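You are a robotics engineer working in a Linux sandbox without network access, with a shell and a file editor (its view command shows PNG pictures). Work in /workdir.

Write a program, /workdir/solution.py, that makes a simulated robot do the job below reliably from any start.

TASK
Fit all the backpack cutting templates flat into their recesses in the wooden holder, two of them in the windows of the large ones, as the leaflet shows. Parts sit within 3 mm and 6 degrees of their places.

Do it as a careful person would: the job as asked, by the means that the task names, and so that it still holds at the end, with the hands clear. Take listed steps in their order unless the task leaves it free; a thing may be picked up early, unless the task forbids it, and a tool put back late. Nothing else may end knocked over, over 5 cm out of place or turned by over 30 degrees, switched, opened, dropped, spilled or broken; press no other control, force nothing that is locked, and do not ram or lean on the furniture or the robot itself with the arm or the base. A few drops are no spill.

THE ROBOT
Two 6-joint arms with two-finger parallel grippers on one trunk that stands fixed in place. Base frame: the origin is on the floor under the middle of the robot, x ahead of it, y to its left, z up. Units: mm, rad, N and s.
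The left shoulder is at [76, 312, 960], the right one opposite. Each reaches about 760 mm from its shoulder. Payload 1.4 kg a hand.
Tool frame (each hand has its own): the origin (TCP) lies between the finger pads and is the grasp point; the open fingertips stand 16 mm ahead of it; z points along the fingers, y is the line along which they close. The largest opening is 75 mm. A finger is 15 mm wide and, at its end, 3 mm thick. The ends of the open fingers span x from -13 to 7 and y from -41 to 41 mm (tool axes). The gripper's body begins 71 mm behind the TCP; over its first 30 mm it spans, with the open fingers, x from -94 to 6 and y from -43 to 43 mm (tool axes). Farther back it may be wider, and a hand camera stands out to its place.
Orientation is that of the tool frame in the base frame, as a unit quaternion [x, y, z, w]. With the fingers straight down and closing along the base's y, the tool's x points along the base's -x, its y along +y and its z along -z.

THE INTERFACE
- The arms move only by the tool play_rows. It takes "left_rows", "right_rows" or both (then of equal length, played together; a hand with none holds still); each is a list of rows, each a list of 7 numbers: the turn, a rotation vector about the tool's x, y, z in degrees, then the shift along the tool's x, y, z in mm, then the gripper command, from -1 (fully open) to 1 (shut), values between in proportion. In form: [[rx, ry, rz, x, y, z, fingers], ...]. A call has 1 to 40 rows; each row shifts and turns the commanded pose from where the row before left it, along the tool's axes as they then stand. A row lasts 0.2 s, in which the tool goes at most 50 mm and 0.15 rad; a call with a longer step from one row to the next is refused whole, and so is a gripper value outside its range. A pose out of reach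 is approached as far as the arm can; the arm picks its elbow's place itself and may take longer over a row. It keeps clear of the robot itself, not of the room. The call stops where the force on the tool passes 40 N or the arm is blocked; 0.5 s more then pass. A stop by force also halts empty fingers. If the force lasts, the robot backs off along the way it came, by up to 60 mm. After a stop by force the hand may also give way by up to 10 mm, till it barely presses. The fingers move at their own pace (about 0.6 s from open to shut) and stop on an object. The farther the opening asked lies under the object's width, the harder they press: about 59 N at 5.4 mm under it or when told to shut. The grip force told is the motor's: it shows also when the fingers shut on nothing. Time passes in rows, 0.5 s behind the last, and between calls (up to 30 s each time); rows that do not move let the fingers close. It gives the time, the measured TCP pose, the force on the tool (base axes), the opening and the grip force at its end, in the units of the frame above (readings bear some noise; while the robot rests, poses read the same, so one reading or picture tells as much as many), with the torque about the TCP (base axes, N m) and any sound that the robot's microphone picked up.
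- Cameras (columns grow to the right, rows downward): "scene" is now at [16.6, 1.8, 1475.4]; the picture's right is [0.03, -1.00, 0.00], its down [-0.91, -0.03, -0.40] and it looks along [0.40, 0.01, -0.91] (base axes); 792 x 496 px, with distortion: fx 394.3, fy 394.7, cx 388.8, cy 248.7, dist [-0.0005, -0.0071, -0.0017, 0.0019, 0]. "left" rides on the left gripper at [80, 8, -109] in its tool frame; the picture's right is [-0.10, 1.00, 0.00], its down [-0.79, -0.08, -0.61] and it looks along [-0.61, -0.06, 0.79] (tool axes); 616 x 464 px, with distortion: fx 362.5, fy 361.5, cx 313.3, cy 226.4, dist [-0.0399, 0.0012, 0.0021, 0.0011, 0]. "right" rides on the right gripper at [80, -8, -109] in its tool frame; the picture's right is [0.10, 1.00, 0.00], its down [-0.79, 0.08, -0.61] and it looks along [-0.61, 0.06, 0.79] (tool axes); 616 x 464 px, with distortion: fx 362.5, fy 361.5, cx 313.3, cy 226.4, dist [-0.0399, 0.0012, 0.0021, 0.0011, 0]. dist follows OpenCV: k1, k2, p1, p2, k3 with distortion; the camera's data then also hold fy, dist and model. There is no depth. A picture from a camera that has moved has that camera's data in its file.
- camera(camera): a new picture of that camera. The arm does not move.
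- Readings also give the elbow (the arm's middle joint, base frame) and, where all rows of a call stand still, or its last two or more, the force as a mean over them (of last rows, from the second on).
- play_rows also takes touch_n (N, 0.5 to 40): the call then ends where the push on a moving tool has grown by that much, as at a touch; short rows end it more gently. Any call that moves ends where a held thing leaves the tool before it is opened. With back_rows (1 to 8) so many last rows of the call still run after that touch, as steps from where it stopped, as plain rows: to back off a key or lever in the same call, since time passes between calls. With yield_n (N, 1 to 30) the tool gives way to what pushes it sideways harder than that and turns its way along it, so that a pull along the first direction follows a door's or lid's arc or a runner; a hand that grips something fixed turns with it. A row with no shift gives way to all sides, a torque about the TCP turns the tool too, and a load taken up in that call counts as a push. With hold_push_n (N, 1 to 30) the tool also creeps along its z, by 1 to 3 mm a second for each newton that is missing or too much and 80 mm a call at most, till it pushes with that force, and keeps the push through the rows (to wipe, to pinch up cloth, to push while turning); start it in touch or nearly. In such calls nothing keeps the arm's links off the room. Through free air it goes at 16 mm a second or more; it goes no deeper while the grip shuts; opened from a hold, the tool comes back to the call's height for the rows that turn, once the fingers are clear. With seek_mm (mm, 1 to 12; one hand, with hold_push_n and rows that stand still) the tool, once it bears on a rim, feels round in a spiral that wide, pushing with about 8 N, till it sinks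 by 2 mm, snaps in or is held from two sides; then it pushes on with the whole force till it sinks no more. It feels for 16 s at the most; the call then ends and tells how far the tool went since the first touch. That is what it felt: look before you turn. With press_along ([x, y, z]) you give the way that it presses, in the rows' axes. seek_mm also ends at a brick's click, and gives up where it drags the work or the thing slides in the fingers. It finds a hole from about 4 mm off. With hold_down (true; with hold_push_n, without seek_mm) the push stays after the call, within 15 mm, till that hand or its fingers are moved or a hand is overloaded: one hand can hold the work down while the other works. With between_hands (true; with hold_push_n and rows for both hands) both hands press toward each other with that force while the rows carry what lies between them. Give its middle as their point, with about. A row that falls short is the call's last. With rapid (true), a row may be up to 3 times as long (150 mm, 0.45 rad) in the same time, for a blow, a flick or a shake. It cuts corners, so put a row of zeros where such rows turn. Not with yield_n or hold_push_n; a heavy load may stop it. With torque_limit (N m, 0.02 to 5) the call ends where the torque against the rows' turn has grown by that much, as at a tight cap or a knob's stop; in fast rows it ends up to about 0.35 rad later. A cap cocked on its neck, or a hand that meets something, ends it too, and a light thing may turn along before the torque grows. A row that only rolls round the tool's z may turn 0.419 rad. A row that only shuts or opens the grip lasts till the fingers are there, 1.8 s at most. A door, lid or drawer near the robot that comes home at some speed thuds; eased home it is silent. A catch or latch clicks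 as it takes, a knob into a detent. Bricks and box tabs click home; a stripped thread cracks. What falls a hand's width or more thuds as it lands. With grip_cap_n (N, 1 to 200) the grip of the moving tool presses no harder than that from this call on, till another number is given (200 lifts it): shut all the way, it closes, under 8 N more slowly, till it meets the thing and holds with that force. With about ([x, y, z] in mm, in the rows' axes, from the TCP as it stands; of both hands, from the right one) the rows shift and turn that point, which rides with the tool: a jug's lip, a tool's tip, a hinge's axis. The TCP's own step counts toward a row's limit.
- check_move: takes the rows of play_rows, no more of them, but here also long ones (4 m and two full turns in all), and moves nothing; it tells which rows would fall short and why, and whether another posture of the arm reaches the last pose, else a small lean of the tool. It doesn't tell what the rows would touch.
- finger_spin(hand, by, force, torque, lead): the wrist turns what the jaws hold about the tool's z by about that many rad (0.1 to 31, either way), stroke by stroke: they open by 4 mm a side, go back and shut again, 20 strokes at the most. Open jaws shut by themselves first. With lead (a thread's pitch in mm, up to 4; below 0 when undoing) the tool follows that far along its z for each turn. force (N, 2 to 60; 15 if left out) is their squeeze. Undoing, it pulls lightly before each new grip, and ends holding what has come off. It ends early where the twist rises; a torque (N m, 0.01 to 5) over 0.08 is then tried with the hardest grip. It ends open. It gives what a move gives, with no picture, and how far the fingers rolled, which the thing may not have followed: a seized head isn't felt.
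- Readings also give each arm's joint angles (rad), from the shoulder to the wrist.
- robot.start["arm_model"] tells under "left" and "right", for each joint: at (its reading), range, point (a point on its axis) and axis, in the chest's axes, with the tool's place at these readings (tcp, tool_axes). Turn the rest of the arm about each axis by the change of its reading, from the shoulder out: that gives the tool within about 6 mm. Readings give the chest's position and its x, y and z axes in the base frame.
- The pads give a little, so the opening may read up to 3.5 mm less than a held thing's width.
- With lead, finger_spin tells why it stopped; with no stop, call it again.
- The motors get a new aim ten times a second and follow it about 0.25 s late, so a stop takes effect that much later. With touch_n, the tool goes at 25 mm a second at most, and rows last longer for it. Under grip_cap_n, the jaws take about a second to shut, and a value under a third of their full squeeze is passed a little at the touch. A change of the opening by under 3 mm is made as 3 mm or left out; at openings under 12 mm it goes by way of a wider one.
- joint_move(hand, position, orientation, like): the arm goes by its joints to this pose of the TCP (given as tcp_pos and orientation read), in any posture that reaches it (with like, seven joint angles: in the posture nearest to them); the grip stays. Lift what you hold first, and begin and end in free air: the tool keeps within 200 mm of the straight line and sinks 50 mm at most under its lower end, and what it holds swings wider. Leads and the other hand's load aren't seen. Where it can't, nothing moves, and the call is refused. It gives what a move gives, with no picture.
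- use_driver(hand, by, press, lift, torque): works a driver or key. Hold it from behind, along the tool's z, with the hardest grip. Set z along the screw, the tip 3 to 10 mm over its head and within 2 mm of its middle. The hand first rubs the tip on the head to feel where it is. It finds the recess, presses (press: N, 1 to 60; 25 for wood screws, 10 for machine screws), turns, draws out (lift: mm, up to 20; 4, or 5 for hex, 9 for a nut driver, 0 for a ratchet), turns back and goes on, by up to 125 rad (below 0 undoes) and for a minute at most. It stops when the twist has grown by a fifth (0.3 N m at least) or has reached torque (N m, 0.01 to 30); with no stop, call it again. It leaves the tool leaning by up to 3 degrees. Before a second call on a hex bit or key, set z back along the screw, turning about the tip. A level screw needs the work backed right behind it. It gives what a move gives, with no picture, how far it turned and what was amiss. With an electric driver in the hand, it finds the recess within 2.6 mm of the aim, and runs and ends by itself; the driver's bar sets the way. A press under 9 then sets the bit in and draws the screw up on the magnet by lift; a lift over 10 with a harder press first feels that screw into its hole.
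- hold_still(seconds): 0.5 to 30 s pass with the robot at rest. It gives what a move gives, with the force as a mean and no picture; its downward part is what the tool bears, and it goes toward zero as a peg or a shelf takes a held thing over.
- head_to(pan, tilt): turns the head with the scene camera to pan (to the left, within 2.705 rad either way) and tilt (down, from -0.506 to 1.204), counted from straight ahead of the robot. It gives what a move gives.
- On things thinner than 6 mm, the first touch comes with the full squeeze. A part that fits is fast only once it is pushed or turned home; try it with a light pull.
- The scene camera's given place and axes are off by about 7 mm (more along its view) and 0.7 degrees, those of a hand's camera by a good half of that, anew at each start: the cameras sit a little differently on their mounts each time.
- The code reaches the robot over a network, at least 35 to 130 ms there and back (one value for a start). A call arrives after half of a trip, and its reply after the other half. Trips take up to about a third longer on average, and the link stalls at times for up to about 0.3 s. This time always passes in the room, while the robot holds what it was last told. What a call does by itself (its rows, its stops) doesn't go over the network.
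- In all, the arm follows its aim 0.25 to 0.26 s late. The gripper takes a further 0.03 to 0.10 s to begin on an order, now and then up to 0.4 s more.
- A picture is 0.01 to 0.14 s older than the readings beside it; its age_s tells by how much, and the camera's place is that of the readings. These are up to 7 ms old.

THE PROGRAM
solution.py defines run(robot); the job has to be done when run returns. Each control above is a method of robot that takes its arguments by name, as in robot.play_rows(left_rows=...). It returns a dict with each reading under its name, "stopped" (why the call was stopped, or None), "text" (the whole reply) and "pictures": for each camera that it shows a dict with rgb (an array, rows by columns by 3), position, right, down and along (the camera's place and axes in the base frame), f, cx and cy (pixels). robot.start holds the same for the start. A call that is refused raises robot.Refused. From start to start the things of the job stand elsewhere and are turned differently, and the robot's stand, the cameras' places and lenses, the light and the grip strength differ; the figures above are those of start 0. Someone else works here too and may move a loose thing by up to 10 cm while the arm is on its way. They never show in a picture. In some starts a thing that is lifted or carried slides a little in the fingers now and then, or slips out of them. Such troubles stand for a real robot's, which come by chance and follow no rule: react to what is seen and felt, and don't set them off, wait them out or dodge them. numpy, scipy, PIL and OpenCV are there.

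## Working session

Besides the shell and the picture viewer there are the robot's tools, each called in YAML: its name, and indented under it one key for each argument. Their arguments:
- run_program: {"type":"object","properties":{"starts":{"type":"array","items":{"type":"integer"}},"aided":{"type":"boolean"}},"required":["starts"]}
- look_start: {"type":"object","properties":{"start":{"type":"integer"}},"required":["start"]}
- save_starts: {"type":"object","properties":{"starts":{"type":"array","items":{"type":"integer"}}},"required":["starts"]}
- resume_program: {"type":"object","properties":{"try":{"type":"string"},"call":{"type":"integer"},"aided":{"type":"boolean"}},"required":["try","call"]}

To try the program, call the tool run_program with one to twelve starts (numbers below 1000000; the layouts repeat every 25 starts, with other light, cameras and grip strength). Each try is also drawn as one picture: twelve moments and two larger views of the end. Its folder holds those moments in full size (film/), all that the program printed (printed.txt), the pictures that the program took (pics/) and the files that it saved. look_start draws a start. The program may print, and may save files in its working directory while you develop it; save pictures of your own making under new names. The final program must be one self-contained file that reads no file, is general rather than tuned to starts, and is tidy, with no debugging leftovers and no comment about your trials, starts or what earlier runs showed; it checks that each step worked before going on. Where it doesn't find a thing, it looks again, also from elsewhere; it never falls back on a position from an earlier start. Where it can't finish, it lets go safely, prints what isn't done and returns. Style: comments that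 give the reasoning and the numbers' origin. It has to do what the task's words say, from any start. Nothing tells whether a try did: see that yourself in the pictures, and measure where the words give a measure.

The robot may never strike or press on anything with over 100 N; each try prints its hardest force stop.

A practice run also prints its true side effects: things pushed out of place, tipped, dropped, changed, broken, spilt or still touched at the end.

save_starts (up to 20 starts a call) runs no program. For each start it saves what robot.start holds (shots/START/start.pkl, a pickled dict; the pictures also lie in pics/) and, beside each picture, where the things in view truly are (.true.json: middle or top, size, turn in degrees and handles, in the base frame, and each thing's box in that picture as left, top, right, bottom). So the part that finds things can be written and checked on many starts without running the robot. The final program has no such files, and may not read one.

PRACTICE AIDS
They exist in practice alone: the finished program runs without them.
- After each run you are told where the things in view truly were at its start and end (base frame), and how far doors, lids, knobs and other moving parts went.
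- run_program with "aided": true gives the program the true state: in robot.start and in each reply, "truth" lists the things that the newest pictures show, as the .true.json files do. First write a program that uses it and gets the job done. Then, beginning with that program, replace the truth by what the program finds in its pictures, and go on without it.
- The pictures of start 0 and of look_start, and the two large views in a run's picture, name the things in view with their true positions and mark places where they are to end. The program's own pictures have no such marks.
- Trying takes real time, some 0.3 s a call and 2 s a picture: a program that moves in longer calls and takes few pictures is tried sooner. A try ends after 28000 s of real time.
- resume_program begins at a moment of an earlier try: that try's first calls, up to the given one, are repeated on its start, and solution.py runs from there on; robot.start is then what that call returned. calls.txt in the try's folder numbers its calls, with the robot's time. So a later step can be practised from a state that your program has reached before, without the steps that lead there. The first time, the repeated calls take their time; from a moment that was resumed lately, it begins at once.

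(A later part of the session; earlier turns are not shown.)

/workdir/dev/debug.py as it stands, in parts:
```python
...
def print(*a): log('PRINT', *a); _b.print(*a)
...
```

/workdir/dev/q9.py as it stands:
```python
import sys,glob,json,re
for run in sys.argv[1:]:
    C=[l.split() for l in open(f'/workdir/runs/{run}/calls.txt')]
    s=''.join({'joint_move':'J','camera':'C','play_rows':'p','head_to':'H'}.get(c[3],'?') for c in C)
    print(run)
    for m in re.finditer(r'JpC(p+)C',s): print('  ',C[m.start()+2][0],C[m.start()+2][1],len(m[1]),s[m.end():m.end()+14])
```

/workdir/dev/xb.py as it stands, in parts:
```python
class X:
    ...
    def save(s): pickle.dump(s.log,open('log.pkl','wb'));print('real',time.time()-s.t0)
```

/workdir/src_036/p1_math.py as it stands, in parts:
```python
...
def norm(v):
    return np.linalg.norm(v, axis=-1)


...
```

run_program:
  starts: [162,163,164,165,166,167,168,169,170,171,172,173]

```text
start 162: the program ran to its end; ended at 1481 s after 473 calls; force stops 0; side effects: none; picture: runs/037_start162/film.png
truly, at the start (base frame, mm): back panel template middle [564.0, 142.0, 780.0], turned 90.0 degrees; front panel template middle [564.0, -322.0, 780.0], turned -96.0 degrees; left gusset template middle [569.0, -408.0, 780.0], turned 90.0 degrees; right gusset template middle [567.0, 228.0, 780.0], turned -85.0 degrees; left strap template middle [586.0, 384.0, 762.0], turned 166.0 degrees; right strap template middle [565.0, -468.0, 780.0], turned 90.0 degrees; bag floor template middle [450.0, 245.0, 780.0], turned 90.0 degrees; side pocket template middle [399.0, -263.0, 776.0], turned 137.0 degrees; handle template middle [667.0, 165.0, 762.0], turned -10.0 degrees; front pocket template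 middle [450.0, -390.0, 780.0], turned 180.0 degrees; lash patch template middle [480.0, -507.0, 760.0], turned 155.0 degrees
truly, at the end (base frame, mm): back panel template middle [558.0, -43.0, 792.0], turned -90.0 degrees; front panel template middle [558.0, -138.0, 792.0], turned -89.0 degrees; left gusset template middle [558.0, 24.0, 792.0], turned -90.0 degrees; right gusset template middle [557.0, -205.0, 792.0], turned -90.0 degrees; left strap template middle [557.0, 64.0, 792.0], turned -89.0 degrees; right strap template middle [556.0, -244.0, 792.0], turned -90.0 degrees; bag floor template middle [474.0, -90.0, 792.0], turned -90.0 degrees; side pocket template middle [475.0, 15.0, 792.0], turned -90.0 degrees; handle template middle [474.0, -201.0, 792.0], turned 90.0 degrees; front pocket template middle [538.0, -138.0, 792.0], turned -89.0 degrees; lash patch template middle [579.0, -43.0, 792.0], turned 1.0 degrees
All templates are in place.

start 163: the program ran to its end; ended at 1348 s after 466 calls; force stops 0; side effects: none; picture: runs/037_start163/film.png
truly, at the start (base frame, mm): back panel template middle [564.0, 192.0, 780.0], turned 90.0 degrees; front panel template middle [564.0, -272.0, 780.0], turned -96.0 degrees; left gusset template middle [569.0, -358.0, 780.0], turned 90.0 degrees; right gusset template middle [567.0, 278.0, 780.0], turned -85.0 degrees; left strap template middle [587.0, 409.0, 762.0], turned 138.0 degrees; right strap template middle [518.0, -450.0, 777.0], turned -153.0 degrees; bag floor template middle [457.0, 304.0, 780.0], turned 163.0 degrees; side pocket template middle [384.0, -276.0, 769.0], turned -171.0 degrees; handle template middle [455.0, 168.0, 780.0], turned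 -179.0 degrees; front pocket template middle [450.0, -340.0, 780.0], turned 180.0 degrees; lash patch template middle [411.0, -472.0, 760.0], turned -175.0 degrees
truly, at the end (base frame, mm): back panel template middle [558.0, 8.0, 792.0], turned -90.0 degrees; front panel template middle [558.0, -88.0, 792.0], turned -90.0 degrees; left gusset template middle [558.0, 74.0, 792.0], turned -90.0 degrees; right gusset template middle [557.0, -155.0, 792.0], turned -90.0 degrees; left strap template middle [558.0, 114.0, 792.0], turned -90.0 degrees; right strap template middle [556.0, -194.0, 792.0], turned -90.0 degrees; bag floor template middle [475.0, -40.0, 792.0], turned -90.0 degrees; side pocket template middle [475.0, 65.0, 792.0], turned -90.0 degrees; handle template middle [474.0, -151.0, 792.0], turned -90.0 degrees; front pocket template middle [540.0, -88.0, 792.0], turned -89.0 degrees; lash patch template middle [579.0, 8.0, 792.0], turned 0.0 degrees
All templates are in place.

start 164: the program ran to its end; ended at 1382 s after 479 calls; force stops 0; side effects: none; picture: runs/037_start164/film.png
truly, at the start (base frame, mm): back panel template middle [564.0, 192.0, 780.0], turned 90.0 degrees; front panel template middle [564.0, -272.0, 780.0], turned -96.0 degrees; left gusset template middle [569.0, -358.0, 780.0], turned 90.0 degrees; right gusset template middle [619.0, 278.0, 780.0], turned 88.0 degrees; left strap template middle [488.0, 368.0, 777.0], turned 154.0 degrees; right strap template middle [565.0, -418.0, 780.0], turned 90.0 degrees; bag floor template middle [408.0, 311.0, 780.0], turned -70.0 degrees; side pocket template middle [450.0, -265.0, 780.0], turned 0.0 degrees; handle template middle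 [672.0, 221.0, 762.0], turned -161.0 degrees; front pocket template middle [474.0, -351.0, 780.0], turned 6.0 degrees; lash patch template middle [452.0, -412.0, 780.0], turned -60.0 degrees
truly, at the end (base frame, mm): back panel template middle [558.0, 8.0, 792.0], turned -90.0 degrees; front panel template middle [558.0, -88.0, 792.0], turned -90.0 degrees; left gusset template middle [558.0, 75.0, 792.0], turned -90.0 degrees; right gusset template middle [556.0, -155.0, 792.0], turned -90.0 degrees; left strap template middle [557.0, 114.0, 792.0], turned -89.0 degrees; right strap template middle [556.0, -194.0, 792.0], turned -90.0 degrees; bag floor template middle [474.0, -39.0, 792.0], turned -90.0 degrees; side pocket template middle [475.0, 65.0, 792.0], turned -90.0 degrees; handle template middle [474.0, -150.0, 792.0], turned -91.0 degrees; front pocket template middle [539.0, -88.0, 792.0], turned -90.0 degrees; lash patch template middle [578.0, 8.0, 792.0], turned -90.0 degrees
bag floor: the left arm was stopped: stopped in row 5 (left hand): the held thing left the tool; the commanded pose is now the measured one
All templates are in place.

start 165: the program ran to its end; ended at 1066 s after 397 calls; force stops 0; side effects: none; picture: runs/037_start165/film.png
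truly, at the start (base frame, mm): back panel template middle [514.0, 142.0, 780.0], turned 90.0 degrees; front panel template middle [514.0, -322.0, 780.0], turned -96.0 degrees; left gusset template middle [519.0, -408.0, 780.0], turned 90.0 degrees; right gusset template middle [335.0, 27.0, 762.0], turned 174.0 degrees; left strap template middle [599.0, 332.0, 762.0], turned -103.0 degrees; right strap template middle [513.0, -485.0, 780.0], turned -69.0 degrees; bag floor template middle [400.0, 245.0, 780.0], turned 90.0 degrees; side pocket template middle [400.0, -315.0, 780.0], turned 0.0 degrees; handle template middle [388.0, 157.0, 780.0], turned -140.0 degrees; front pocket template middle [400.0, -390.0, 780.0], turned 180.0 degrees; lash patch template middle [409.0, -489.0, 780.0], turned 177.0 degrees; template holder middle [482.0, -90.0, 777.0], turned -90.0 degrees; grey project board middle [468.0, -90.0, 759.0], turned -90.0 degrees
truly, at the end (base frame, mm): back panel template middle [508.0, -42.0, 792.0], turned -90.0 degrees; front panel template middle [509.0, -139.0, 792.0], turned -90.0 degrees; left gusset template middle [508.0, 24.0, 792.0], turned -90.0 degrees; right gusset template middle [507.0, -205.0, 792.0], turned -90.0 degrees; left strap template middle [507.0, 64.0, 792.0], turned -89.0 degrees; right strap template middle [506.0, -244.0, 792.0], turned -90.0 degrees; bag floor template middle [424.0, -90.0, 792.0], turned -90.0 degrees; side pocket template middle [425.0, 14.0, 792.0], turned -90.0 degrees; handle template middle [424.0, -201.0, 792.0], turned -89.0 degrees; front pocket template middle [489.0, -139.0, 792.0], turned -89.0 degrees; lash patch template middle [529.0, -42.0, 792.0], turned -90.0 degrees
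All templates are in place.

start 166: the program ran to its end; ended at 1026 s after 372 calls; force stops 0; side effects: none; picture: runs/037_start166/film.png
truly, at the start (base frame, mm): back panel template middle [514.0, 242.0, 780.0], turned 90.0 degrees; front panel template middle [514.0, -222.0, 780.0], turned -96.0 degrees; left gusset template middle [519.0, -308.0, 780.0], turned 90.0 degrees; right gusset template middle [517.0, 328.0, 780.0], turned -85.0 degrees; left strap template middle [550.0, 422.0, 776.0], turned 167.0 degrees; right strap template middle [515.0, -368.0, 780.0], turned 90.0 degrees; bag floor template middle [400.0, 345.0, 780.0], turned 90.0 degrees; side pocket template middle [400.0, -215.0, 780.0], turned 0.0 degrees; handle template middle [374.0, 253.0, 780.0], turned 117.0 degrees; front pocket template middle [364.0, -281.0, 780.0], turned -104.0 degrees; lash patch template middle [361.0, -372.0, 780.0], turned -13.0 degrees
truly, at the end (base frame, mm): back panel template middle [508.0, 58.0, 792.0], turned -90.0 degrees; front panel template middle [508.0, -39.0, 792.0], turned -90.0 degrees; left gusset template middle [508.0, 124.0, 792.0], turned -90.0 degrees; right gusset template middle [506.0, -105.0, 792.0], turned -89.0 degrees; left strap template middle [507.0, 164.0, 792.0], turned -89.0 degrees; right strap template middle [506.0, -144.0, 792.0], turned -90.0 degrees; bag floor template middle [424.0, 10.0, 792.0], turned -90.0 degrees; side pocket template middle [425.0, 115.0, 792.0], turned -90.0 degrees; handle template middle [424.0, -100.0, 792.0], turned -90.0 degrees; front pocket template middle [489.0, -39.0, 792.0], turned -90.0 degrees; lash patch template middle [529.0, 58.0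, 792.0], turned 90.0 degrees
All templates are in place.

start 167: the program ran to its end; ended at 1120 s after 415 calls; force stops 0; side effects: none; picture: runs/037_start167/film.png
truly, at the start (base frame, mm): back panel template middle [564.0, 192.0, 780.0], turned 90.0 degrees; front panel template middle [564.0, -272.0, 780.0], turned -96.0 degrees; left gusset template middle [547.0, -356.0, 780.0], turned -78.0 degrees; right gusset template middle [567.0, 278.0, 780.0], turned -85.0 degrees; left strap template middle [645.0, 378.0, 762.0], turned 24.0 degrees; right strap template middle [542.0, -467.0, 762.0], turned 91.0 degrees; bag floor template middle [463.0, 305.0, 780.0], turned -13.0 degrees; side pocket template middle [450.0, -265.0, 780.0], turned 0.0 degrees; handle template middle [444.0, 226.0, 780.0], turned 54.0 degrees; front pocket template middle [450.0, -340.0, 780.0], turned 180.0 degrees; lash patch template middle [415.0, -412.0, 780.0], turned 18.0 degrees
truly, at the end (base frame, mm): back panel template middle [558.0, 8.0, 792.0], turned -90.0 degrees; front panel template middle [558.0, -88.0, 792.0], turned -90.0 degrees; left gusset template middle [557.0, 74.0, 792.0], turned -90.0 degrees; right gusset template middle [556.0, -156.0, 792.0], turned -90.0 degrees; left strap template middle [557.0, 114.0, 792.0], turned -89.0 degrees; right strap template middle [556.0, -194.0, 792.0], turned -90.0 degrees; bag floor template middle [474.0, -40.0, 792.0], turned -90.0 degrees; side pocket template middle [475.0, 64.0, 792.0], turned -90.0 degrees; handle template middle [474.0, -151.0, 792.0], turned 90.0 degrees; front pocket template middle [539.0, -88.0, 792.0], turned -90.0 degrees; lash patch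 template middle [578.0, 8.0, 792.0], turned 1.0 degrees
All templates are in place.

start 168: the program ran to its end; ended at 1306 s after 446 calls; force stops 0; side effects: none; picture: runs/037_start168/film.png
truly, at the start (base frame, mm): back panel template middle [564.0, 242.0, 780.0], turned 90.0 degrees; front panel template middle [564.0, -222.0, 780.0], turned -96.0 degrees; left gusset template middle [569.0, -308.0, 780.0], turned 90.0 degrees; right gusset template middle [567.0, 328.0, 780.0], turned -85.0 degrees; left strap template middle [524.0, 465.0, 762.0], turned 70.0 degrees; right strap template middle [573.0, -380.0, 780.0], turned -97.0 degrees; bag floor template middle [450.0, 345.0, 780.0], turned 90.0 degrees; side pocket template middle [450.0, -215.0, 780.0], turned 0.0 degrees; handle template middle [431.0, 218.0, 780.0], turned -170.0 degrees; front pocket template middle [418.0, -286.0, 780.0], turned -13.0 degrees; lash patch template middle [382.0, -341.0, 760.0], turned -73.0 degrees; template holder middle [532.0, 10.0, 777.0], turned -90.0 degrees; grey project board middle [518.0, 10.0, 759.0], turned -90.0 degrees
truly, at the end (base frame, mm): back panel template middle [558.0, 58.0, 792.0], turned -90.0 degrees; front panel template middle [558.0, -38.0, 792.0], turned -90.0 degrees; left gusset template middle [557.0, 124.0, 792.0], turned -90.0 degrees; right gusset template middle [558.0, -105.0, 792.0], turned -90.0 degrees; left strap template middle [557.0, 164.0, 792.0], turned -89.0 degrees; right strap template middle [556.0, -144.0, 792.0], turned -90.0 degrees; bag floor template middle [475.0, 9.0, 792.0], turned -90.0 degrees; side pocket template middle [475.0, 115.0, 792.0], turned -90.0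 degrees; handle template middle [474.0, -100.0, 792.0], turned 90.0 degrees; front pocket template middle [539.0, -39.0, 792.0], turned -89.0 degrees; lash patch template middle [579.0, 59.0, 792.0], turned 0.0 degrees
All templates are in place.

start 169: the program ran to its end; ended at 1408 s after 466 calls; force stops 0; side effects: none; picture: runs/037_start169/film.png
truly, at the start (base frame, mm): back panel template middle [514.0, 292.0, 780.0], turned 90.0 degrees; front panel template middle [514.0, -172.0, 780.0], turned -96.0 degrees; left gusset template middle [519.0, -258.0, 780.0], turned 90.0 degrees; right gusset template middle [517.0, 378.0, 780.0], turned -85.0 degrees; left strap template middle [409.0, 496.0, 762.0], turned -126.0 degrees; right strap template middle [515.0, -318.0, 780.0], turned 90.0 degrees; bag floor template middle [395.0, 380.0, 780.0], turned 141.0 degrees; side pocket template middle [400.0, -165.0, 780.0], turned 0.0 degrees; handle template middle [406.0, 305.0, 780.0], turned -10.0 degrees; front pocket template middle [414.0, -226.0, 780.0], turned 170.0 degrees; lash patch template middle [416.0, -366.0, 760.0], turned -168.0 degrees; template holder middle [482.0, 60.0, 777.0], turned -90.0 degrees; grey project board middle [468.0, 60.0, 759.0], turned -90.0 degrees
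truly, at the end (base frame, mm): back panel template middle [508.0, 108.0, 792.0], turned -90.0 degrees; front panel template middle [508.0, 12.0, 792.0], turned -90.0 degrees; left gusset template middle [508.0, 174.0, 792.0], turned -90.0 degrees; right gusset template middle [507.0, -56.0, 792.0], turned -90.0 degrees; left strap template middle [507.0, 214.0, 792.0], turned -89.0 degrees; right strap template middle [506.0, -94.0, 792.0], turned -90.0 degrees; bag floor template middle [424.0, 59.0, 792.0], turned -90.0 degrees; side pocket template middle [425.0, 164.0, 792.0], turned -90.0 degrees; handle template middle [424.0, -50.0, 792.0], turned -90.0 degrees; front pocket template middle [488.0, 12.0, 792.0], turned -90.0 degrees; lash patch template middle [528.0, 109.0, 792.0], turned 0.0 degrees
left strap: it lies otherwise than thought
side pocket: the left arm was stopped: stopped in row 5 (left hand): the held thing left the tool; the commanded pose is now the measured one
All templates are in place.

start 170: the program ran to its end; ended at 1156 s after 394 calls; force stops 0; side effects: none; picture: runs/037_start170/film.png
truly, at the start (base frame, mm): back panel template middle [514.0, 242.0, 780.0], turned 90.0 degrees; front panel template middle [514.0, -222.0, 780.0], turned -96.0 degrees; left gusset template middle [519.0, -308.0, 780.0], turned 90.0 degrees; right gusset template middle [517.0, 328.0, 780.0], turned -85.0 degrees; left strap template middle [527.0, 442.0, 762.0], turned -58.0 degrees; right strap template middle [519.0, -388.0, 780.0], turned 13.0 degrees; bag floor template middle [400.0, 345.0, 780.0], turned 90.0 degrees; side pocket template middle [347.0, -186.0, 773.0], turned -50.0 degrees;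 handle template middle [330.0, 234.0, 759.0], turned -95.0 degrees; front pocket template middle [364.0, -268.0, 780.0], turned -49.0 degrees; lash patch template middle [365.0, -388.0, 780.0], turned 82.0 degrees
truly, at the end (base frame, mm): back panel template middle [507.0, 58.0, 792.0], turned -90.0 degrees; front panel template middle [507.0, -38.0, 792.0], turned -90.0 degrees; left gusset template middle [507.0, 124.0, 792.0], turned -90.0 degrees; right gusset template middle [506.0, -105.0, 792.0], turned -89.0 degrees; left strap template middle [507.0, 164.0, 792.0], turned -89.0 degrees; right strap template middle [506.0, -144.0, 792.0], turned -90.0 degrees; bag floor template middle [424.0, 10.0, 792.0], turned -90.0 degrees; side pocket template middle [425.0, 115.0, 792.0], turned -90.0 degrees; handle template middle [424.0, -101.0, 792.0], turned 90.0 degrees; front pocket template middle [488.0, -38.0, 792.0], turned -89.0 degrees; lash patch template middle [529.0, 58.0, 792.0], turned 90.0 degrees
All templates are in place.

start 171: the program ran to its end; ended at 1215 s after 398 calls; force stops 0; side effects: none; picture: runs/037_start171/film.png
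truly, at the start (base frame, mm): back panel template middle [514.0, 292.0, 780.0], turned 90.0 degrees; front panel template middle [514.0, -172.0, 780.0], turned -96.0 degrees; left gusset template middle [519.0, -258.0, 780.0], turned 90.0 degrees; left strap template middle [491.0, 492.0, 773.0], turned -170.0 degrees; right strap template middle [489.0, -312.0, 780.0], turned 96.0 degrees; bag floor template middle [400.0, 395.0, 780.0], turned 90.0 degrees; side pocket template middle [396.0, -174.0, 780.0], turned 126.0 degrees; handle template middle [335.0, 314.0, 762.0], turned 87.0 degrees; front pocket template middle [400.0, -240.0, 780.0], turned 180.0 degrees; lash patch template middle [402.0, -312.0, 780.0], turned -60.0 degrees; template holder middle [482.0, 60.0, 777.0], turned -90.0 degrees; grey project board middle [468.0, 60.0, 759.0], turned -90.0 degrees
truly, at the end (base frame, mm): back panel template middle [508.0, 108.0, 792.0], turned -90.0 degrees; front panel template middle [509.0, 12.0, 792.0], turned -90.0 degrees; left gusset template middle [508.0, 174.0, 792.0], turned -90.0 degrees; right gusset template middle [506.0, -55.0, 792.0], turned -90.0 degrees; left strap template middle [507.0, 214.0, 792.0], turned -90.0 degrees; right strap template middle [506.0, -95.0, 792.0], turned -90.0 degrees; bag floor template middle [424.0, 60.0, 792.0], turned -90.0 degrees; side pocket template middle [425.0, 164.0, 792.0], turned -90.0 degrees; handle template middle [424.0, -50.0, 792.0], turned -90.0 degrees; front pocket template middle [489.0, 12.0, 792.0], turned -90.0 degrees; lash patch template middle [528.0, 108.0, 792.0], turned 179.0 degrees
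left gusset: it lies otherwise than thought
All templates are in place.

start 172: the program ran to its end; ended at 1234 s after 423 calls; force stops 0; side effects: none; picture: runs/037_start172/film.png
truly, at the start (base frame, mm): back panel template middle [464.0, 92.0, 780.0], turned 90.0 degrees; front panel template middle [464.0, -372.0, 780.0], turned -96.0 degrees; left gusset template middle [469.0, -458.0, 780.0], turned 90.0 degrees; right gusset template middle [513.0, 210.0, 780.0], turned -62.0 degrees; left strap template middle [332.0, 313.0, 756.0], turned -82.0 degrees; right strap template middle [465.0, -518.0, 780.0], turned 90.0 degrees; bag floor template middle [350.0, 195.0, 780.0], turned 90.0 degrees; side pocket template middle [350.0, -365.0, 780.0], turned 0.0 degrees; handle template middle [356.0, 105.0, 780.0], turned -10.0 degrees; front pocket template middle [350.0, -440.0, 780.0], turned 180.0 degrees; lash patch template middle [372.0, -553.0, 770.0], turned 179.0 degrees; template holder middle [432.0, -140.0, 777.0], turned -90.0 degrees; grey project board middle [418.0, -140.0, 759.0], turned -90.0 degrees
truly, at the end (base frame, mm): back panel template middle [458.0, -92.0, 792.0], turned -90.0 degrees; front panel template middle [458.0, -188.0, 792.0], turned -90.0 degrees; left gusset template middle [458.0, -26.0, 792.0], turned -90.0 degrees; right gusset template middle [456.0, -255.0, 792.0], turned -89.0 degrees; left strap template middle [457.0, 14.0, 792.0], turned -89.0 degrees; right strap template middle [456.0, -294.0, 792.0], turned -90.0 degrees; bag floor template middle [374.0, -140.0, 792.0], turned -90.0 degrees; side pocket template middle [375.0, -35.0, 792.0], turned -90.0 degrees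; handle template middle [374.0, -250.0, 792.0], turned -90.0 degrees; front pocket template middle [438.0, -188.0, 792.0], turned -89.0 degrees; lash patch template middle [478.0, -91.0, 792.0], turned -89.0 degrees
right strap: it does not lie flat in its recess
All templates are in place.

start 173: the program ran to its end; ended at 1204 s after 414 calls; force stops 0; side effects: none; picture: runs/037_start173/film.png
truly, at the start (base frame, mm): back panel template middle [514.0, 292.0, 780.0], turned 90.0 degrees; front panel template middle [514.0, -172.0, 780.0], turned -96.0 degrees; left gusset template middle [519.0, -258.0, 780.0], turned 90.0 degrees; right gusset template middle [517.0, 378.0, 780.0], turned -85.0 degrees; left strap template middle [537.0, 508.0, 762.0], turned 131.0 degrees; right strap template middle [515.0, -318.0, 780.0], turned 90.0 degrees; bag floor template middle [369.0, 402.0, 780.0], turned 122.0 degrees; side pocket template middle [400.0, -165.0, 780.0], turned 0.0 degrees; handle template middle [360.0, 267.0, 780.0], turned -72.0 degrees; front pocket template middle [400.0, -240.0, 780.0], turned 180.0 degrees; lash patch template middle [340.0, -343.0, 767.0], turned -26.0 degrees; template holder middle [482.0, 60.0, 777.0], turned -90.0 degrees; grey project board middle [468.0, 60.0, 759.0], turned -90.0 degrees
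truly, at the end (base frame, mm): back panel template middle [508.0, 107.0, 792.0], turned -90.0 degrees; front panel template middle [508.0, 11.0, 792.0], turned -90.0 degrees; left gusset template middle [508.0, 174.0, 792.0], turned -90.0 degrees; right gusset template middle [506.0, -55.0, 792.0], turned -90.0 degrees; left strap template middle [507.0, 214.0, 792.0], turned -89.0 degrees; right strap template middle [506.0, -94.0, 792.0], turned -90.0 degrees; bag floor template middle [424.0, 60.0, 792.0], turned -90.0 degrees; side pocket template middle [425.0, 164.0, 792.0], turned -90.0 degrees; handle template middle [424.0, -50.0, 792.0], turned 89.0 degrees; front pocket template middle [488.0, 12.0, 792.0], turned -90.0 degrees; lash patch template middle [528.0, 107.0, 792.0], turned -90.0 degrees
All templates are in place.
```

```bash
cd /workdir; md5sum solution.py runs/037_start162/solution.py runs/036_start150/solution.py; for s in 162 163 164 165 166 167 168 169 170 171 172 173; do echo "== $s"; cat runs/037_start$s/printed.txt; done; python dev/q9.py 037 2>&1 | tail -40
```

```text
b9138bda423d63425364c02550d38b69  solution.py
b9138bda423d63425364c02550d38b69  runs/037_start162/solution.py
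b9138bda423d63425364c02550d38b69  runs/036_start150/solution.py
== 162
All templates are in place.
== 163
All templates are in place.
== 164
bag floor: the left arm was stopped: stopped in row 5 (left hand): the held thing left the tool; the commanded pose is now the measured one
All templates are in place.
== 165
All templates are in place.
== 166
All templates are in place.
== 167
All templates are in place.
== 168
All templates are in place.
== 169
left strap: it lies otherwise than thought
side pocket: the left arm was stopped: stopped in row 5 (left hand): the held thing left the tool; the commanded pose is now the measured one
All templates are in place.
== 170
All templates are in place.
== 171
left gusset: it lies otherwise than thought
All templates are in place.
== 172
right strap: it does not lie flat in its recess
All templates are in place.
== 173
All templates are in place.
Traceback (most recent call last):
  File "/workdir/dev/q9.py", line 3, in <module>
    C=[l.split() for l in open(f'/workdir/runs/{run}/calls.txt')]
                          ~~~~^^^^^^^^^^^^^^^^^^^^^^^^^^^^^^^^^^
FileNotFoundError: [Errno 2] No such file or directory: '/workdir/runs/037/calls.txt'
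```

View /workdir/runs/037_start169/film.png

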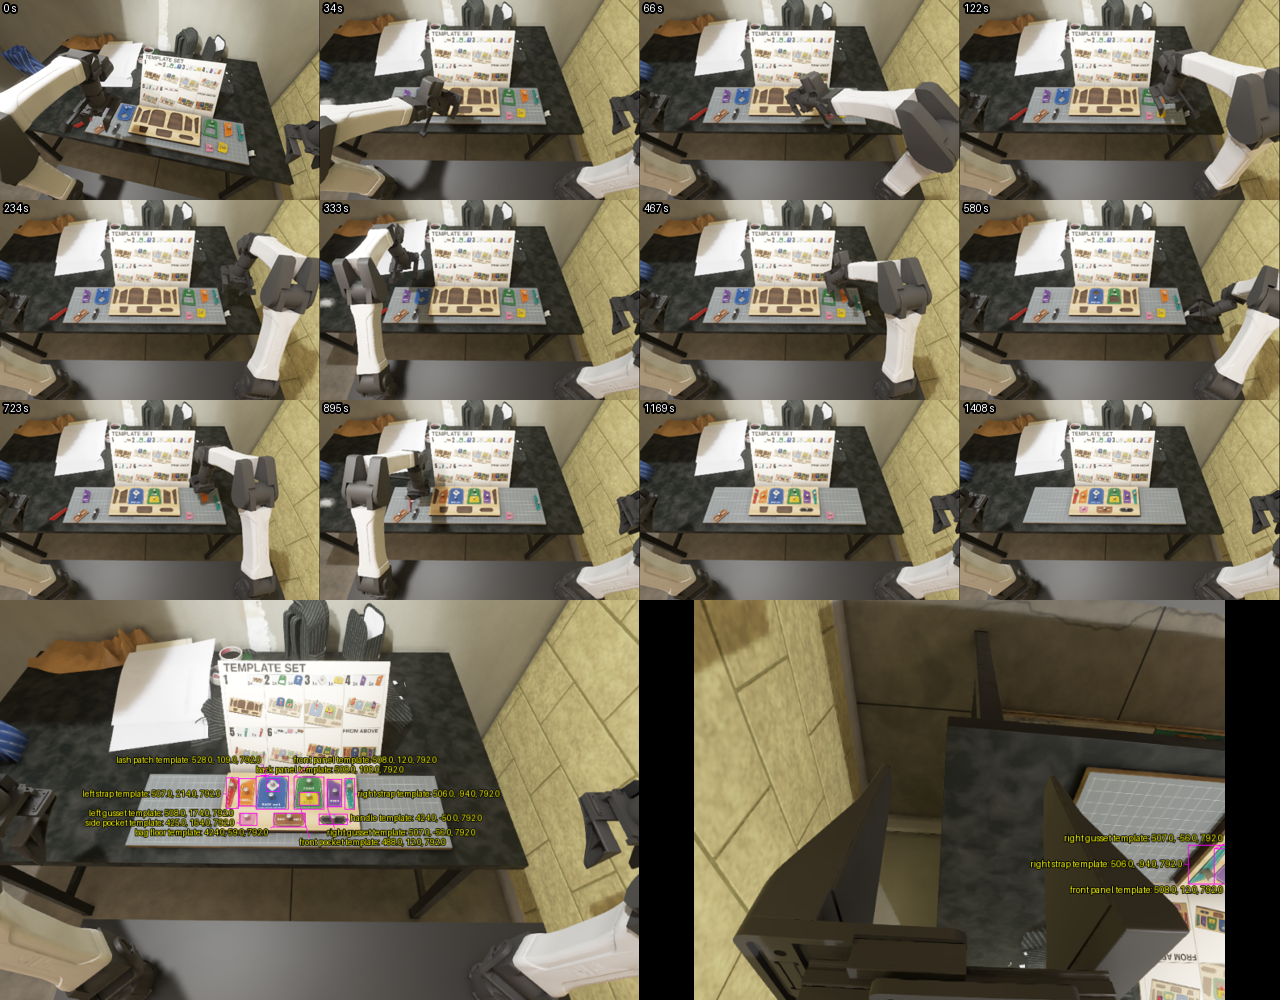

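View /workdir/runs/037_start172/film.png

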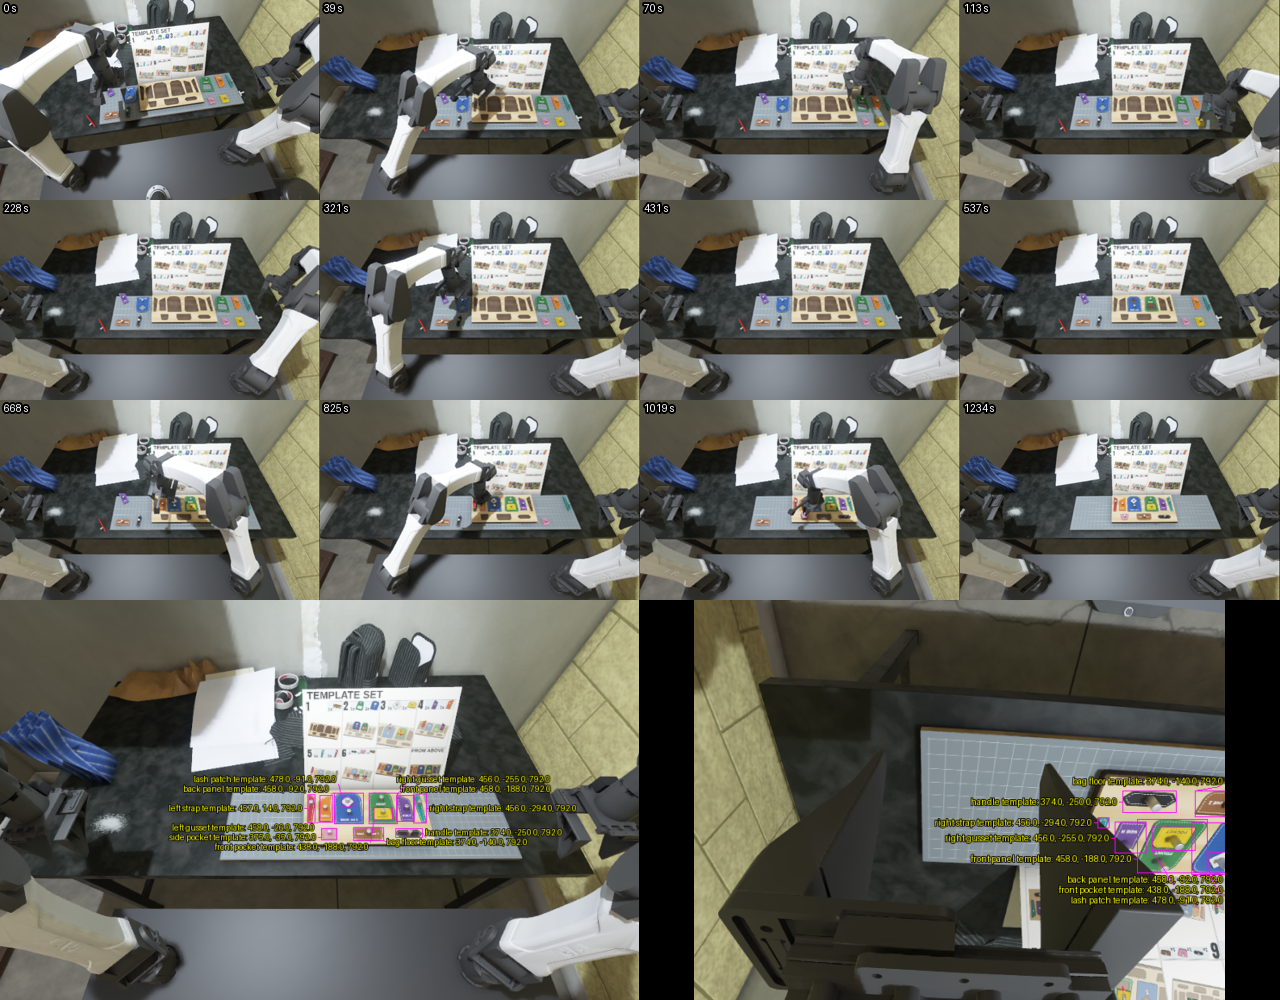

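```bash
cd /workdir; cat dev/q9.py; for s in 154 156 157; do echo "== $s"; python dev/q9.py 036_start$s; done; for s in 162 163 164 165 166 167 168 169 170 171 172 173; do echo "== $s"; python dev/q9.py 037_start$s; done
```

```text
import sys,glob,json,re
for run in sys.argv[1:]:
    C=[l.split() for l in open(f'/workdir/runs/{run}/calls.txt')]
    s=''.join({'joint_move':'J','camera':'C','play_rows':'p','head_to':'H'}.get(c[3],'?') for c in C)
    print(run)
    for m in re.finditer(r'JpC(p+)C',s): print('  ',C[m.start()+2][0],C[m.start()+2][1],len(m[1]),s[m.end():m.end()+14])
== 154
036_start154
   81 429.5 4 ppCppCppppCpCp
   103 482.6 5 pCppppppJpCppp
   120 527.8 5 ppCppCppppCpCJ
   142 576.1 7 pCpppppJpCpppp
   160 615.0 5 ppCppCppppCpCJ
   182 655.2 1 JpCppppCppCppC
   187 665.2 4 ppCppCppppCpCJ
   208 706.7 4 pCppppppJpCppp
   224 745.7 4 ppCppCppppCpCJ
   245 797.2 8 pCJpCpppppCpCp
   259 829.7 5 pCppppppJpCppp
   276 871.4 4 ppCppCppCppppC
   301 921.9 6 ppCppCppCppppC
   328 976.1 5 pCpppppJpCpppp
   344 1006.8 4 ppCppCppppCpCp
   366 1060.2 6 pCppppppJpCppp
   384 1100.3 4 ppCppCppCppCpp
   414 1162.3 6 ppCppCppppCpCp
   438 1215.1 5 ppCppCppCppppC
== 156
036_start156
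   69 368.4 5 ppCppCppppCpCJ
   91 414.9 4 pCpppppJpCpppp
   106 454.3 4 ppCppCppppCpCJ
   127 504.3 6 pCpppppJpCpppp
   144 547.5 6 pCpppppJpCpppp
   161 586.2 4 ppCppCppppCpCJ
   182 628.9 4 ppCppCppppCpCJ
   203 668.4 5 ppCppCppppCpCp
   226 723.9 4 pCppppppJpCppp
   242 759.9 4 ppCppCppppCpCp
   264 803.2 5 ppCppCppCppCpp
   293 860.7 5 ppCppCppppCpCJ
   315 904.2 12 pJpCppppCppCpp
   332 953.4 4 ppCppCppCppCpp
   359 1002.3 4 ppCppCppppCpCp
   381 1048.2 4 ppCppCppCppppC
== 157
036_start157
   69 349.8 4 ppCppCppppCpCp
   91 396.3 4 ppCppCppppCpCp
   113 448.0 4 ppCppCppppCpCJ
   134 489.6 4 ppCppCppppCpCJ
   155 527.6 4 ppCppCppppCpCp
   177 577.9 4 pCppppppJpCppp
   193 613.6 4 ppCppCppppCpCp
   215 654.0 4 ppCppCppppCpCp
   237 697.5 4 ppCppCppppCpCJ
   258 740.5 11 pJpCppppCppCpp
   274 785.4 4 ppCppCppCppCpp
   301 831.4 4 ppCppCppppCpCp
   323 876.9 4 ppCppCppppCpCp
== 162
037_start162
   77 526.0 5 ppCppCppppCpCp
   100 585.6 4 pCppppppJpCppp
   116 628.1 4 ppCppCppppCpCJ
   137 681.6 8 pCpppppJpCpppp
   156 725.0 5 ppCppCppppCpCJ
   178 769.8 4 ppCppCppppCpCJ
   199 813.1 6 pCppppppJpCppp
   217 860.3 4 ppCppCppppCpCJ
   238 911.3 5 pCppppppJpCppp
   255 950.6 4 ppCppCppppCpCp
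   277 1000.6 5 pppCppCppCpppp
   304 1062.6 4 ppCppCppCppppC
   329 1121.2 5 pCppppppJpCppp
   346 1167.6 4 ppCppCppppCpCJ
   367 1217.4 5 ppCppCppCppCpp
   408 1301.6 4 ppCppCppppCpCp
== 163
037_start163
   73 428.1 5 ppCppCppppCpCp
   96 485.9 5 pCpppppJpCpppp
   112 516.2 4 ppCppCppppCpCp
   134 576.8 5 pCppppppJpCppp
   151 634.3 6 ppCppCppppCpCp
   175 686.5 4 ppCppCppppCpCJ
   196 728.5 5 pCppppppJpCppp
   213 772.9 4 ppCppCppppCpCJ
   234 825.4 5 pCppppppJpCppp
   251 865.3 4 ppCppCppppCpCp
   273 910.5 5 pCpppppJpCpppp
   289 938.9 4 ppCppCppCppCpp
   317 995.7 4 ppCppCppppCpCp
   339 1047.1 4 pCppppppJpCppp
   355 1084.8 4 ppCppCppppCpCJ
   376 1128.6 4 ppCppCppCppppC
   401 1179.2 4 ppCppCppppCpCp
== 164
037_start164
   71 430.5 5 ppCppCppCppCpp
   103 506.4 5 pCpppppJpCpppp
   119 541.9 4 ppCppCppppCpCp
   141 600.2 4 ppCppCppppCpCJ
   162 649.4 4 ppCppCppppCpCJ
   183 695.6 4 pCppppppJpCppp
   199 741.2 5 ppCppCppppCpCJ
   221 789.1 4 pCppppppJpCppp
   237 827.5 4 ppCppCppppCpCp
   259 874.8 4 ppCppCppppCpCp
   281 931.1 4 ppCppCppCppCpp
   309 995.7 5 pCppppppJpCppp
   326 1045.2 4 ppCppCppCppCpp
   371 1126.2 5 pppCppCppCppCp
   401 1189.5 4 pJpCJpCpppppCp
   413 1213.3 5 ppCppCppppCpCp
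== 165
037_start165
   63 302.2 4 ppCppCppppCpCp
   85 359.9 5 pCppppppJpCppp
   102 410.2 4 ppCppCppppCpCJ
   123 457.1 4 ppCppCppCppCpp
   150 517.0 4 ppCppCppppCpCJ
   171 559.2 4 ppCppCppppCpCJ
   192 606.0 5 ppCppCppppCpCp
   215 653.8 6 ppCppCppppCpCp
   239 700.6 5 ppCppCppCppppC
   264 745.4 5 ppCppCppCppCpp
   310 834.3 4 ppCppCppppCpCp
   332 884.8 4 ppCppCppppCpCp
== 166
037_start166
   65 300.6 5 ppCppCppppCpCp
   88 357.8 4 ppCppCppppCpCp
   110 407.3 4 ppCppCppCppppC
   134 457.8 4 ppCppCppppCpCJ
   155 503.6 4 pCppppppJpCppp
   171 545.2 4 ppCppCppppCpCJ
   192 587.0 5 ppCppCppppCpCJ
   214 633.2 4 pppCppCppppCpC
   237 688.3 4 ppCppCppppCpCp
   259 737.7 4 ppCppCppppCpCp
   281 790.9 4 pppCppCppCpppp
   307 848.3 4 ppCppCppppCpCp
== 167
037_start167
   55 263.9 4 ppCppCppppCpCp
   77 323.9 5 pCpppppJpCpppp
   93 364.5 7 ppCppCppppCpCp
   118 426.1 4 ppCppCppppCpCJ
   139 474.8 4 ppCppCppppCpCJ
   160 518.2 4 pCppppppJpCppp
   176 564.2 4 ppCppCppppCpCJ
   197 606.6 4 pCppppppJpCppp
   213 647.7 4 ppCppCppppCpCp
   235 694.7 6 ppCppCppCppCpp
   265 753.2 4 ppCppCppppCpCp
   287 806.5 4 pCppppppJpCppp
   303 843.6 4 ppCppCppppCpCJ
   324 888.7 4 pppCppCppppCpC
   347 941.7 4 ppCppCppCppppC
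== 168
037_start168
   67 402.9 5 ppCppCppppCpCp
   90 462.8 4 pCpppppJpCpppp
   105 500.2 4 ppCppCppppCpCp
   127 556.4 5 pCpppppppJpCpp
   145 605.9 5 ppCppCppppCpCp
   168 657.2 4 ppCppCppppCpCJ
   189 703.5 5 pCppppppJpCppp
   206 745.6 4 ppCppCppppCpCJ
   227 793.2 5 pCppppppJpCppp
   244 834.0 4 ppCppCppCppppC
   269 886.9 4 ppCppCppCppCpp
   303 953.6 4 ppCppCppCppCpp
   331 1010.7 5 ppCppCppCppppC
   357 1075.8 4 pppCppCppppCpC
   380 1129.4 5 ppCppCppppCpCp
== 169
037_start169
   73 458.8 5 ppCppCppppCpCp
   96 513.8 4 ppCppCppppCpCp
   118 566.5 6 pCpppppppJpCpp
   137 621.7 4 ppCppCppppCpCp
   159 674.3 4 ppCppCppppCpCJ
   180 723.4 4 pCppppppJpCppp
   196 764.2 4 ppCppCppppCpCJ
   217 804.5 4 ppCppCppppCpCJ
   238 854.9 4 pCpppppJpCpCpC
   253 897.0 1 pCpCJpCppppppp
   262 933.5 7 pCpppppJpCpppp
   280 973.9 4 ppCppCppCppCpp
   311 1034.5 4 ppCppCppCppppC
   336 1090.3 4 ppCppCppppCpCJ
   357 1133.3 5 pJppCpJpCppppp
   372 1178.2 6 ppCppCppCppppC
   398 1231.0 4 ppCppCppCppppC
== 170
037_start170
   73 405.6 5 ppCppCppppCpCp
   96 458.3 4 ppCppCppCppppC
   121 512.9 4 ppCppCppppCpCJ
   142 557.2 4 ppCppCppppCpCJ
   163 601.9 5 pCppppppJpCppp
   180 647.6 4 ppCppCppppCpCJ
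   201 690.0 5 ppCppCppppCpCJ
   223 735.7 4 ppCppCppppCpCp
   245 779.4 4 ppCppCppppCpCJ
   266 830.0 7 pCpppppJpCpppp
   284 880.1 4 ppCppCppppCpCp
   329 977.6 4 ppCppCppppCpCp
== 171
037_start171
   77 464.6 5 ppCppCppppCpCp
   100 517.2 4 ppCppCppppCpCp
   122 568.8 4 pCppppppJpCppp
   138 618.3 4 ppCppCppppCpCp
   160 665.3 4 ppCppCppppCpCJ
   181 712.8 1 JpCppppCpCpppp
   186 728.1 4 pCppppppJpCppp
   202 763.9 4 ppCppCppppCpCJ
   223 815.9 4 ppCppCppppCpCJ
   244 860.8 4 ppCppCppppCpCp
   266 905.5 4 ppCppCppCppppC
   291 956.2 4 ppCppCppppCpCJ
   312 998.7 4 ppCppCppppCpCJ
   333 1042.7 4 ppCppCppppCpCp
== 172
037_start172
   73 435.1 4 ppCppCppppCpCp
   95 484.4 5 ppCppCppppCpCp
   118 541.8 7 ppCppCppppCpCJ
   142 592.7 4 ppCppCppppCpCJ
   163 631.2 5 ppCppCppppCpCp
   186 684.7 4 pCppppppJpCppp
   202 721.3 4 ppCppCppppCpCp
   224 769.1 5 pCpppppJpCpppp
   240 808.6 4 ppCppCppCppppC
   265 866.4 4 ppCppCppCppppC
   293 922.4 4 ppCppCppppCpCJ
   314 968.2 4 ppCppCppppCpCJ
   335 1006.2 4 ppCppCppppCpCp
   357 1054.0 5 ppCppCppppCpCp
== 173
037_start173
   73 415.0 5 ppCppCppppCpCp
   96 473.3 4 ppCppCppppCpCp
   118 526.0 5 pCppppppJpCppp
   135 571.6 4 ppCppCppppCpCp
   157 625.1 4 ppCppCppppCpCJ
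   178 674.2 5 pCppppppJpCppp
   195 714.9 4 ppCppCppppCpCJ
   216 751.8 7 ppCppCppppCpCJ
   240 799.5 6 ppCppCppCppCpp
   273 862.4 4 ppCppCppCppCpp
   301 922.9 4 ppCppCppppCpCJ
   322 968.3 6 pppCppCppCpppp
   349 1025.9 4 ppCppCppppCpCp
```

```bash
cd /workdir; cat > /tmp/err.py <<'E'
import numpy as np
rel=np.array([(26,48),(26,-48),(25,115),(25,-115),(25,154),(25,-154),(-58,0),(-57,105),(-58,-110),(7,-48),(47,48)])
D={162:((564,142),[(558,-43),(558,-138),(558,24),(557,-205),(557,64),(556,-244),(474,-90),(475,15),(474,-201),(538,-138),(579,-43)]),
163:((564,192),[(558,8),(558,-88),(558,74),(557,-155),(558,114),(556,-194),(475,-40),(475,65),(474,-151),(540,-88),(579,8)]),
164:((564,192),[(558,8),(558,-88),(558,75),(556,-155),(557,114),(556,-194),(474,-39),(475,65),(474,-150),(539,-88),(578,8)]),
165:((514,142),[(508,-42),(509,-139),(508,24),(507,-205),(507,64),(506,-244),(424,-90),(425,14),(424,-201),(489,-139),(529,-42)]),
166:((514,242),[(508,58),(508,-39),(508,124),(506,-105),(507,164),(506,-144),(424,10),(425,115),(424,-100),(489,-39),(529,58)]),
167:((564,192),[(558,8),(558,-88),(557,74),(556,-156),(557,114),(556,-194),(474,-40),(475,64),(474,-151),(539,-88),(578,8)]),
168:((564,242),[(558,58),(558,-38),(557,124),(558,-105),(557,164),(556,-144),(475,9),(475,115),(474,-100),(539,-39),(579,59)]),
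169:((514,292),[(508,108),(508,12),(508,174),(507,-56),(507,214),(506,-94),(424,59),(425,164),(424,-50),(488,12),(528,109)]),
170:((514,242),[(507,58),(507,-38),(507,124),(506,-105),(507,164),(506,-144),(424,10),(425,115),(424,-101),(488,-38),(529,58)]),
171:((514,292),[(508,108),(509,12),(508,174),(506,-55),(507,214),(506,-95),(424,60),(425,164),(424,-50),(489,12),(528,108)]),
172:((464,92),[(458,-92),(458,-188),(458,-26),(456,-255),(457,14),(456,-294),(374,-140),(375,-35),(374,-250),(438,-188),(478,-91)]),
173:((514,292),[(508,107),(508,11),(508,174),(506,-55),(507,214),(506,-94),(424,60),(425,164),(424,-50),(488,12),(528,107)])}
for s,(b,p) in D.items():
    h=np.array(b)-(32,232); print(s, np.linalg.norm(np.array(p)-h-rel,axis=1).max().round(1))
E
python /tmp/err.py
```

```text
162 1.4
163 1.4
164 1.0
165 1.4
166 1.4
167 1.4
168 1.4
169 1.4
170 1.0
171 1.4
172 1.4
173 1.4
```

```bash
cd /workdir; sed -n 398,416p runs/037_start164/calls.txt | cut -c1-220; ls runs/037_start164/pics | grep png | awk -F_ '$1>=398 && $1<=416'; echo; sed -n 355,375p runs/037_start169/calls.txt | cut -c1-220; ls runs/037_start169/pics | grep png | awk -F_ '$1>=355 && $1<=375'
python - <<'E'
from PIL import Image, ImageDraw
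import glob,os
def pick(run,lo,hi):
    return [f for f in sorted(glob.glob(f'runs/{run}/pics/*.png')) if lo<=int(os.path.basename(f)[:3])<=hi]
rows=[pick('037_start164',400,414)[:4],pick('037_start169',356,373)[:4]]
W,H=480,362
im=Image.new('RGB',(W*4,H*2))
for r,fs in enumerate(rows):
    for c,f in enumerate(fs):
        a=Image.open(f).convert('RGB').resize((W,H)); ImageDraw.Draw(a).text((4,4),f[5:],fill=(255,255,0)); im.paste(a,(c*W,r*H))
im.save('/tmp/slips037.png')
E
```

```text
398 1184.8 s play_rows
399 1185.6 s joint_move
400 1189.4 s play_rows
401 1189.5 s camera
402 1196.7 s play_rows
403 1198.5 s play_rows
404 1200.1 s play_rows
405 1202.3 s play_rows
406 1202.4 s camera
407 1204.4 s play_rows
408 1205.4 s joint_move
409 1209.0 s play_rows
410 1209.0 s camera
411 1210.7 s joint_move
412 1213.3 s play_rows
413 1213.3 s camera
414 1215.4 s play_rows
415 1217.2 s play_rows
416 1218.5 s play_rows
400_right.png
405_right.png
407_right.png
410_right.png
416_right.png

355 1129.3 s joint_move
356 1133.1 s play_rows
357 1133.3 s camera
358 1135.5 s play_rows
359 1137.6 s play_rows
360 1139.0 s play_rows
361 1140.7 s play_rows
362 1143.0 s play_rows
363 1143.1 s camera
364 1145.2 s play_rows
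365 1146.3 s joint_move
366 1154.5 s play_rows
367 1159.3 s play_rows
368 1159.4 s camera
369 1168.9 s play_rows
370 1169.8 s joint_move
371 1178.1 s play_rows
372 1178.2 s camera
373 1183.4 s play_rows
374 1185.2 s play_rows
375 1186.7 s play_rows
358_right.png
361_right.png
364_right.png
369_right.png
371_right.png
375_left.png
```

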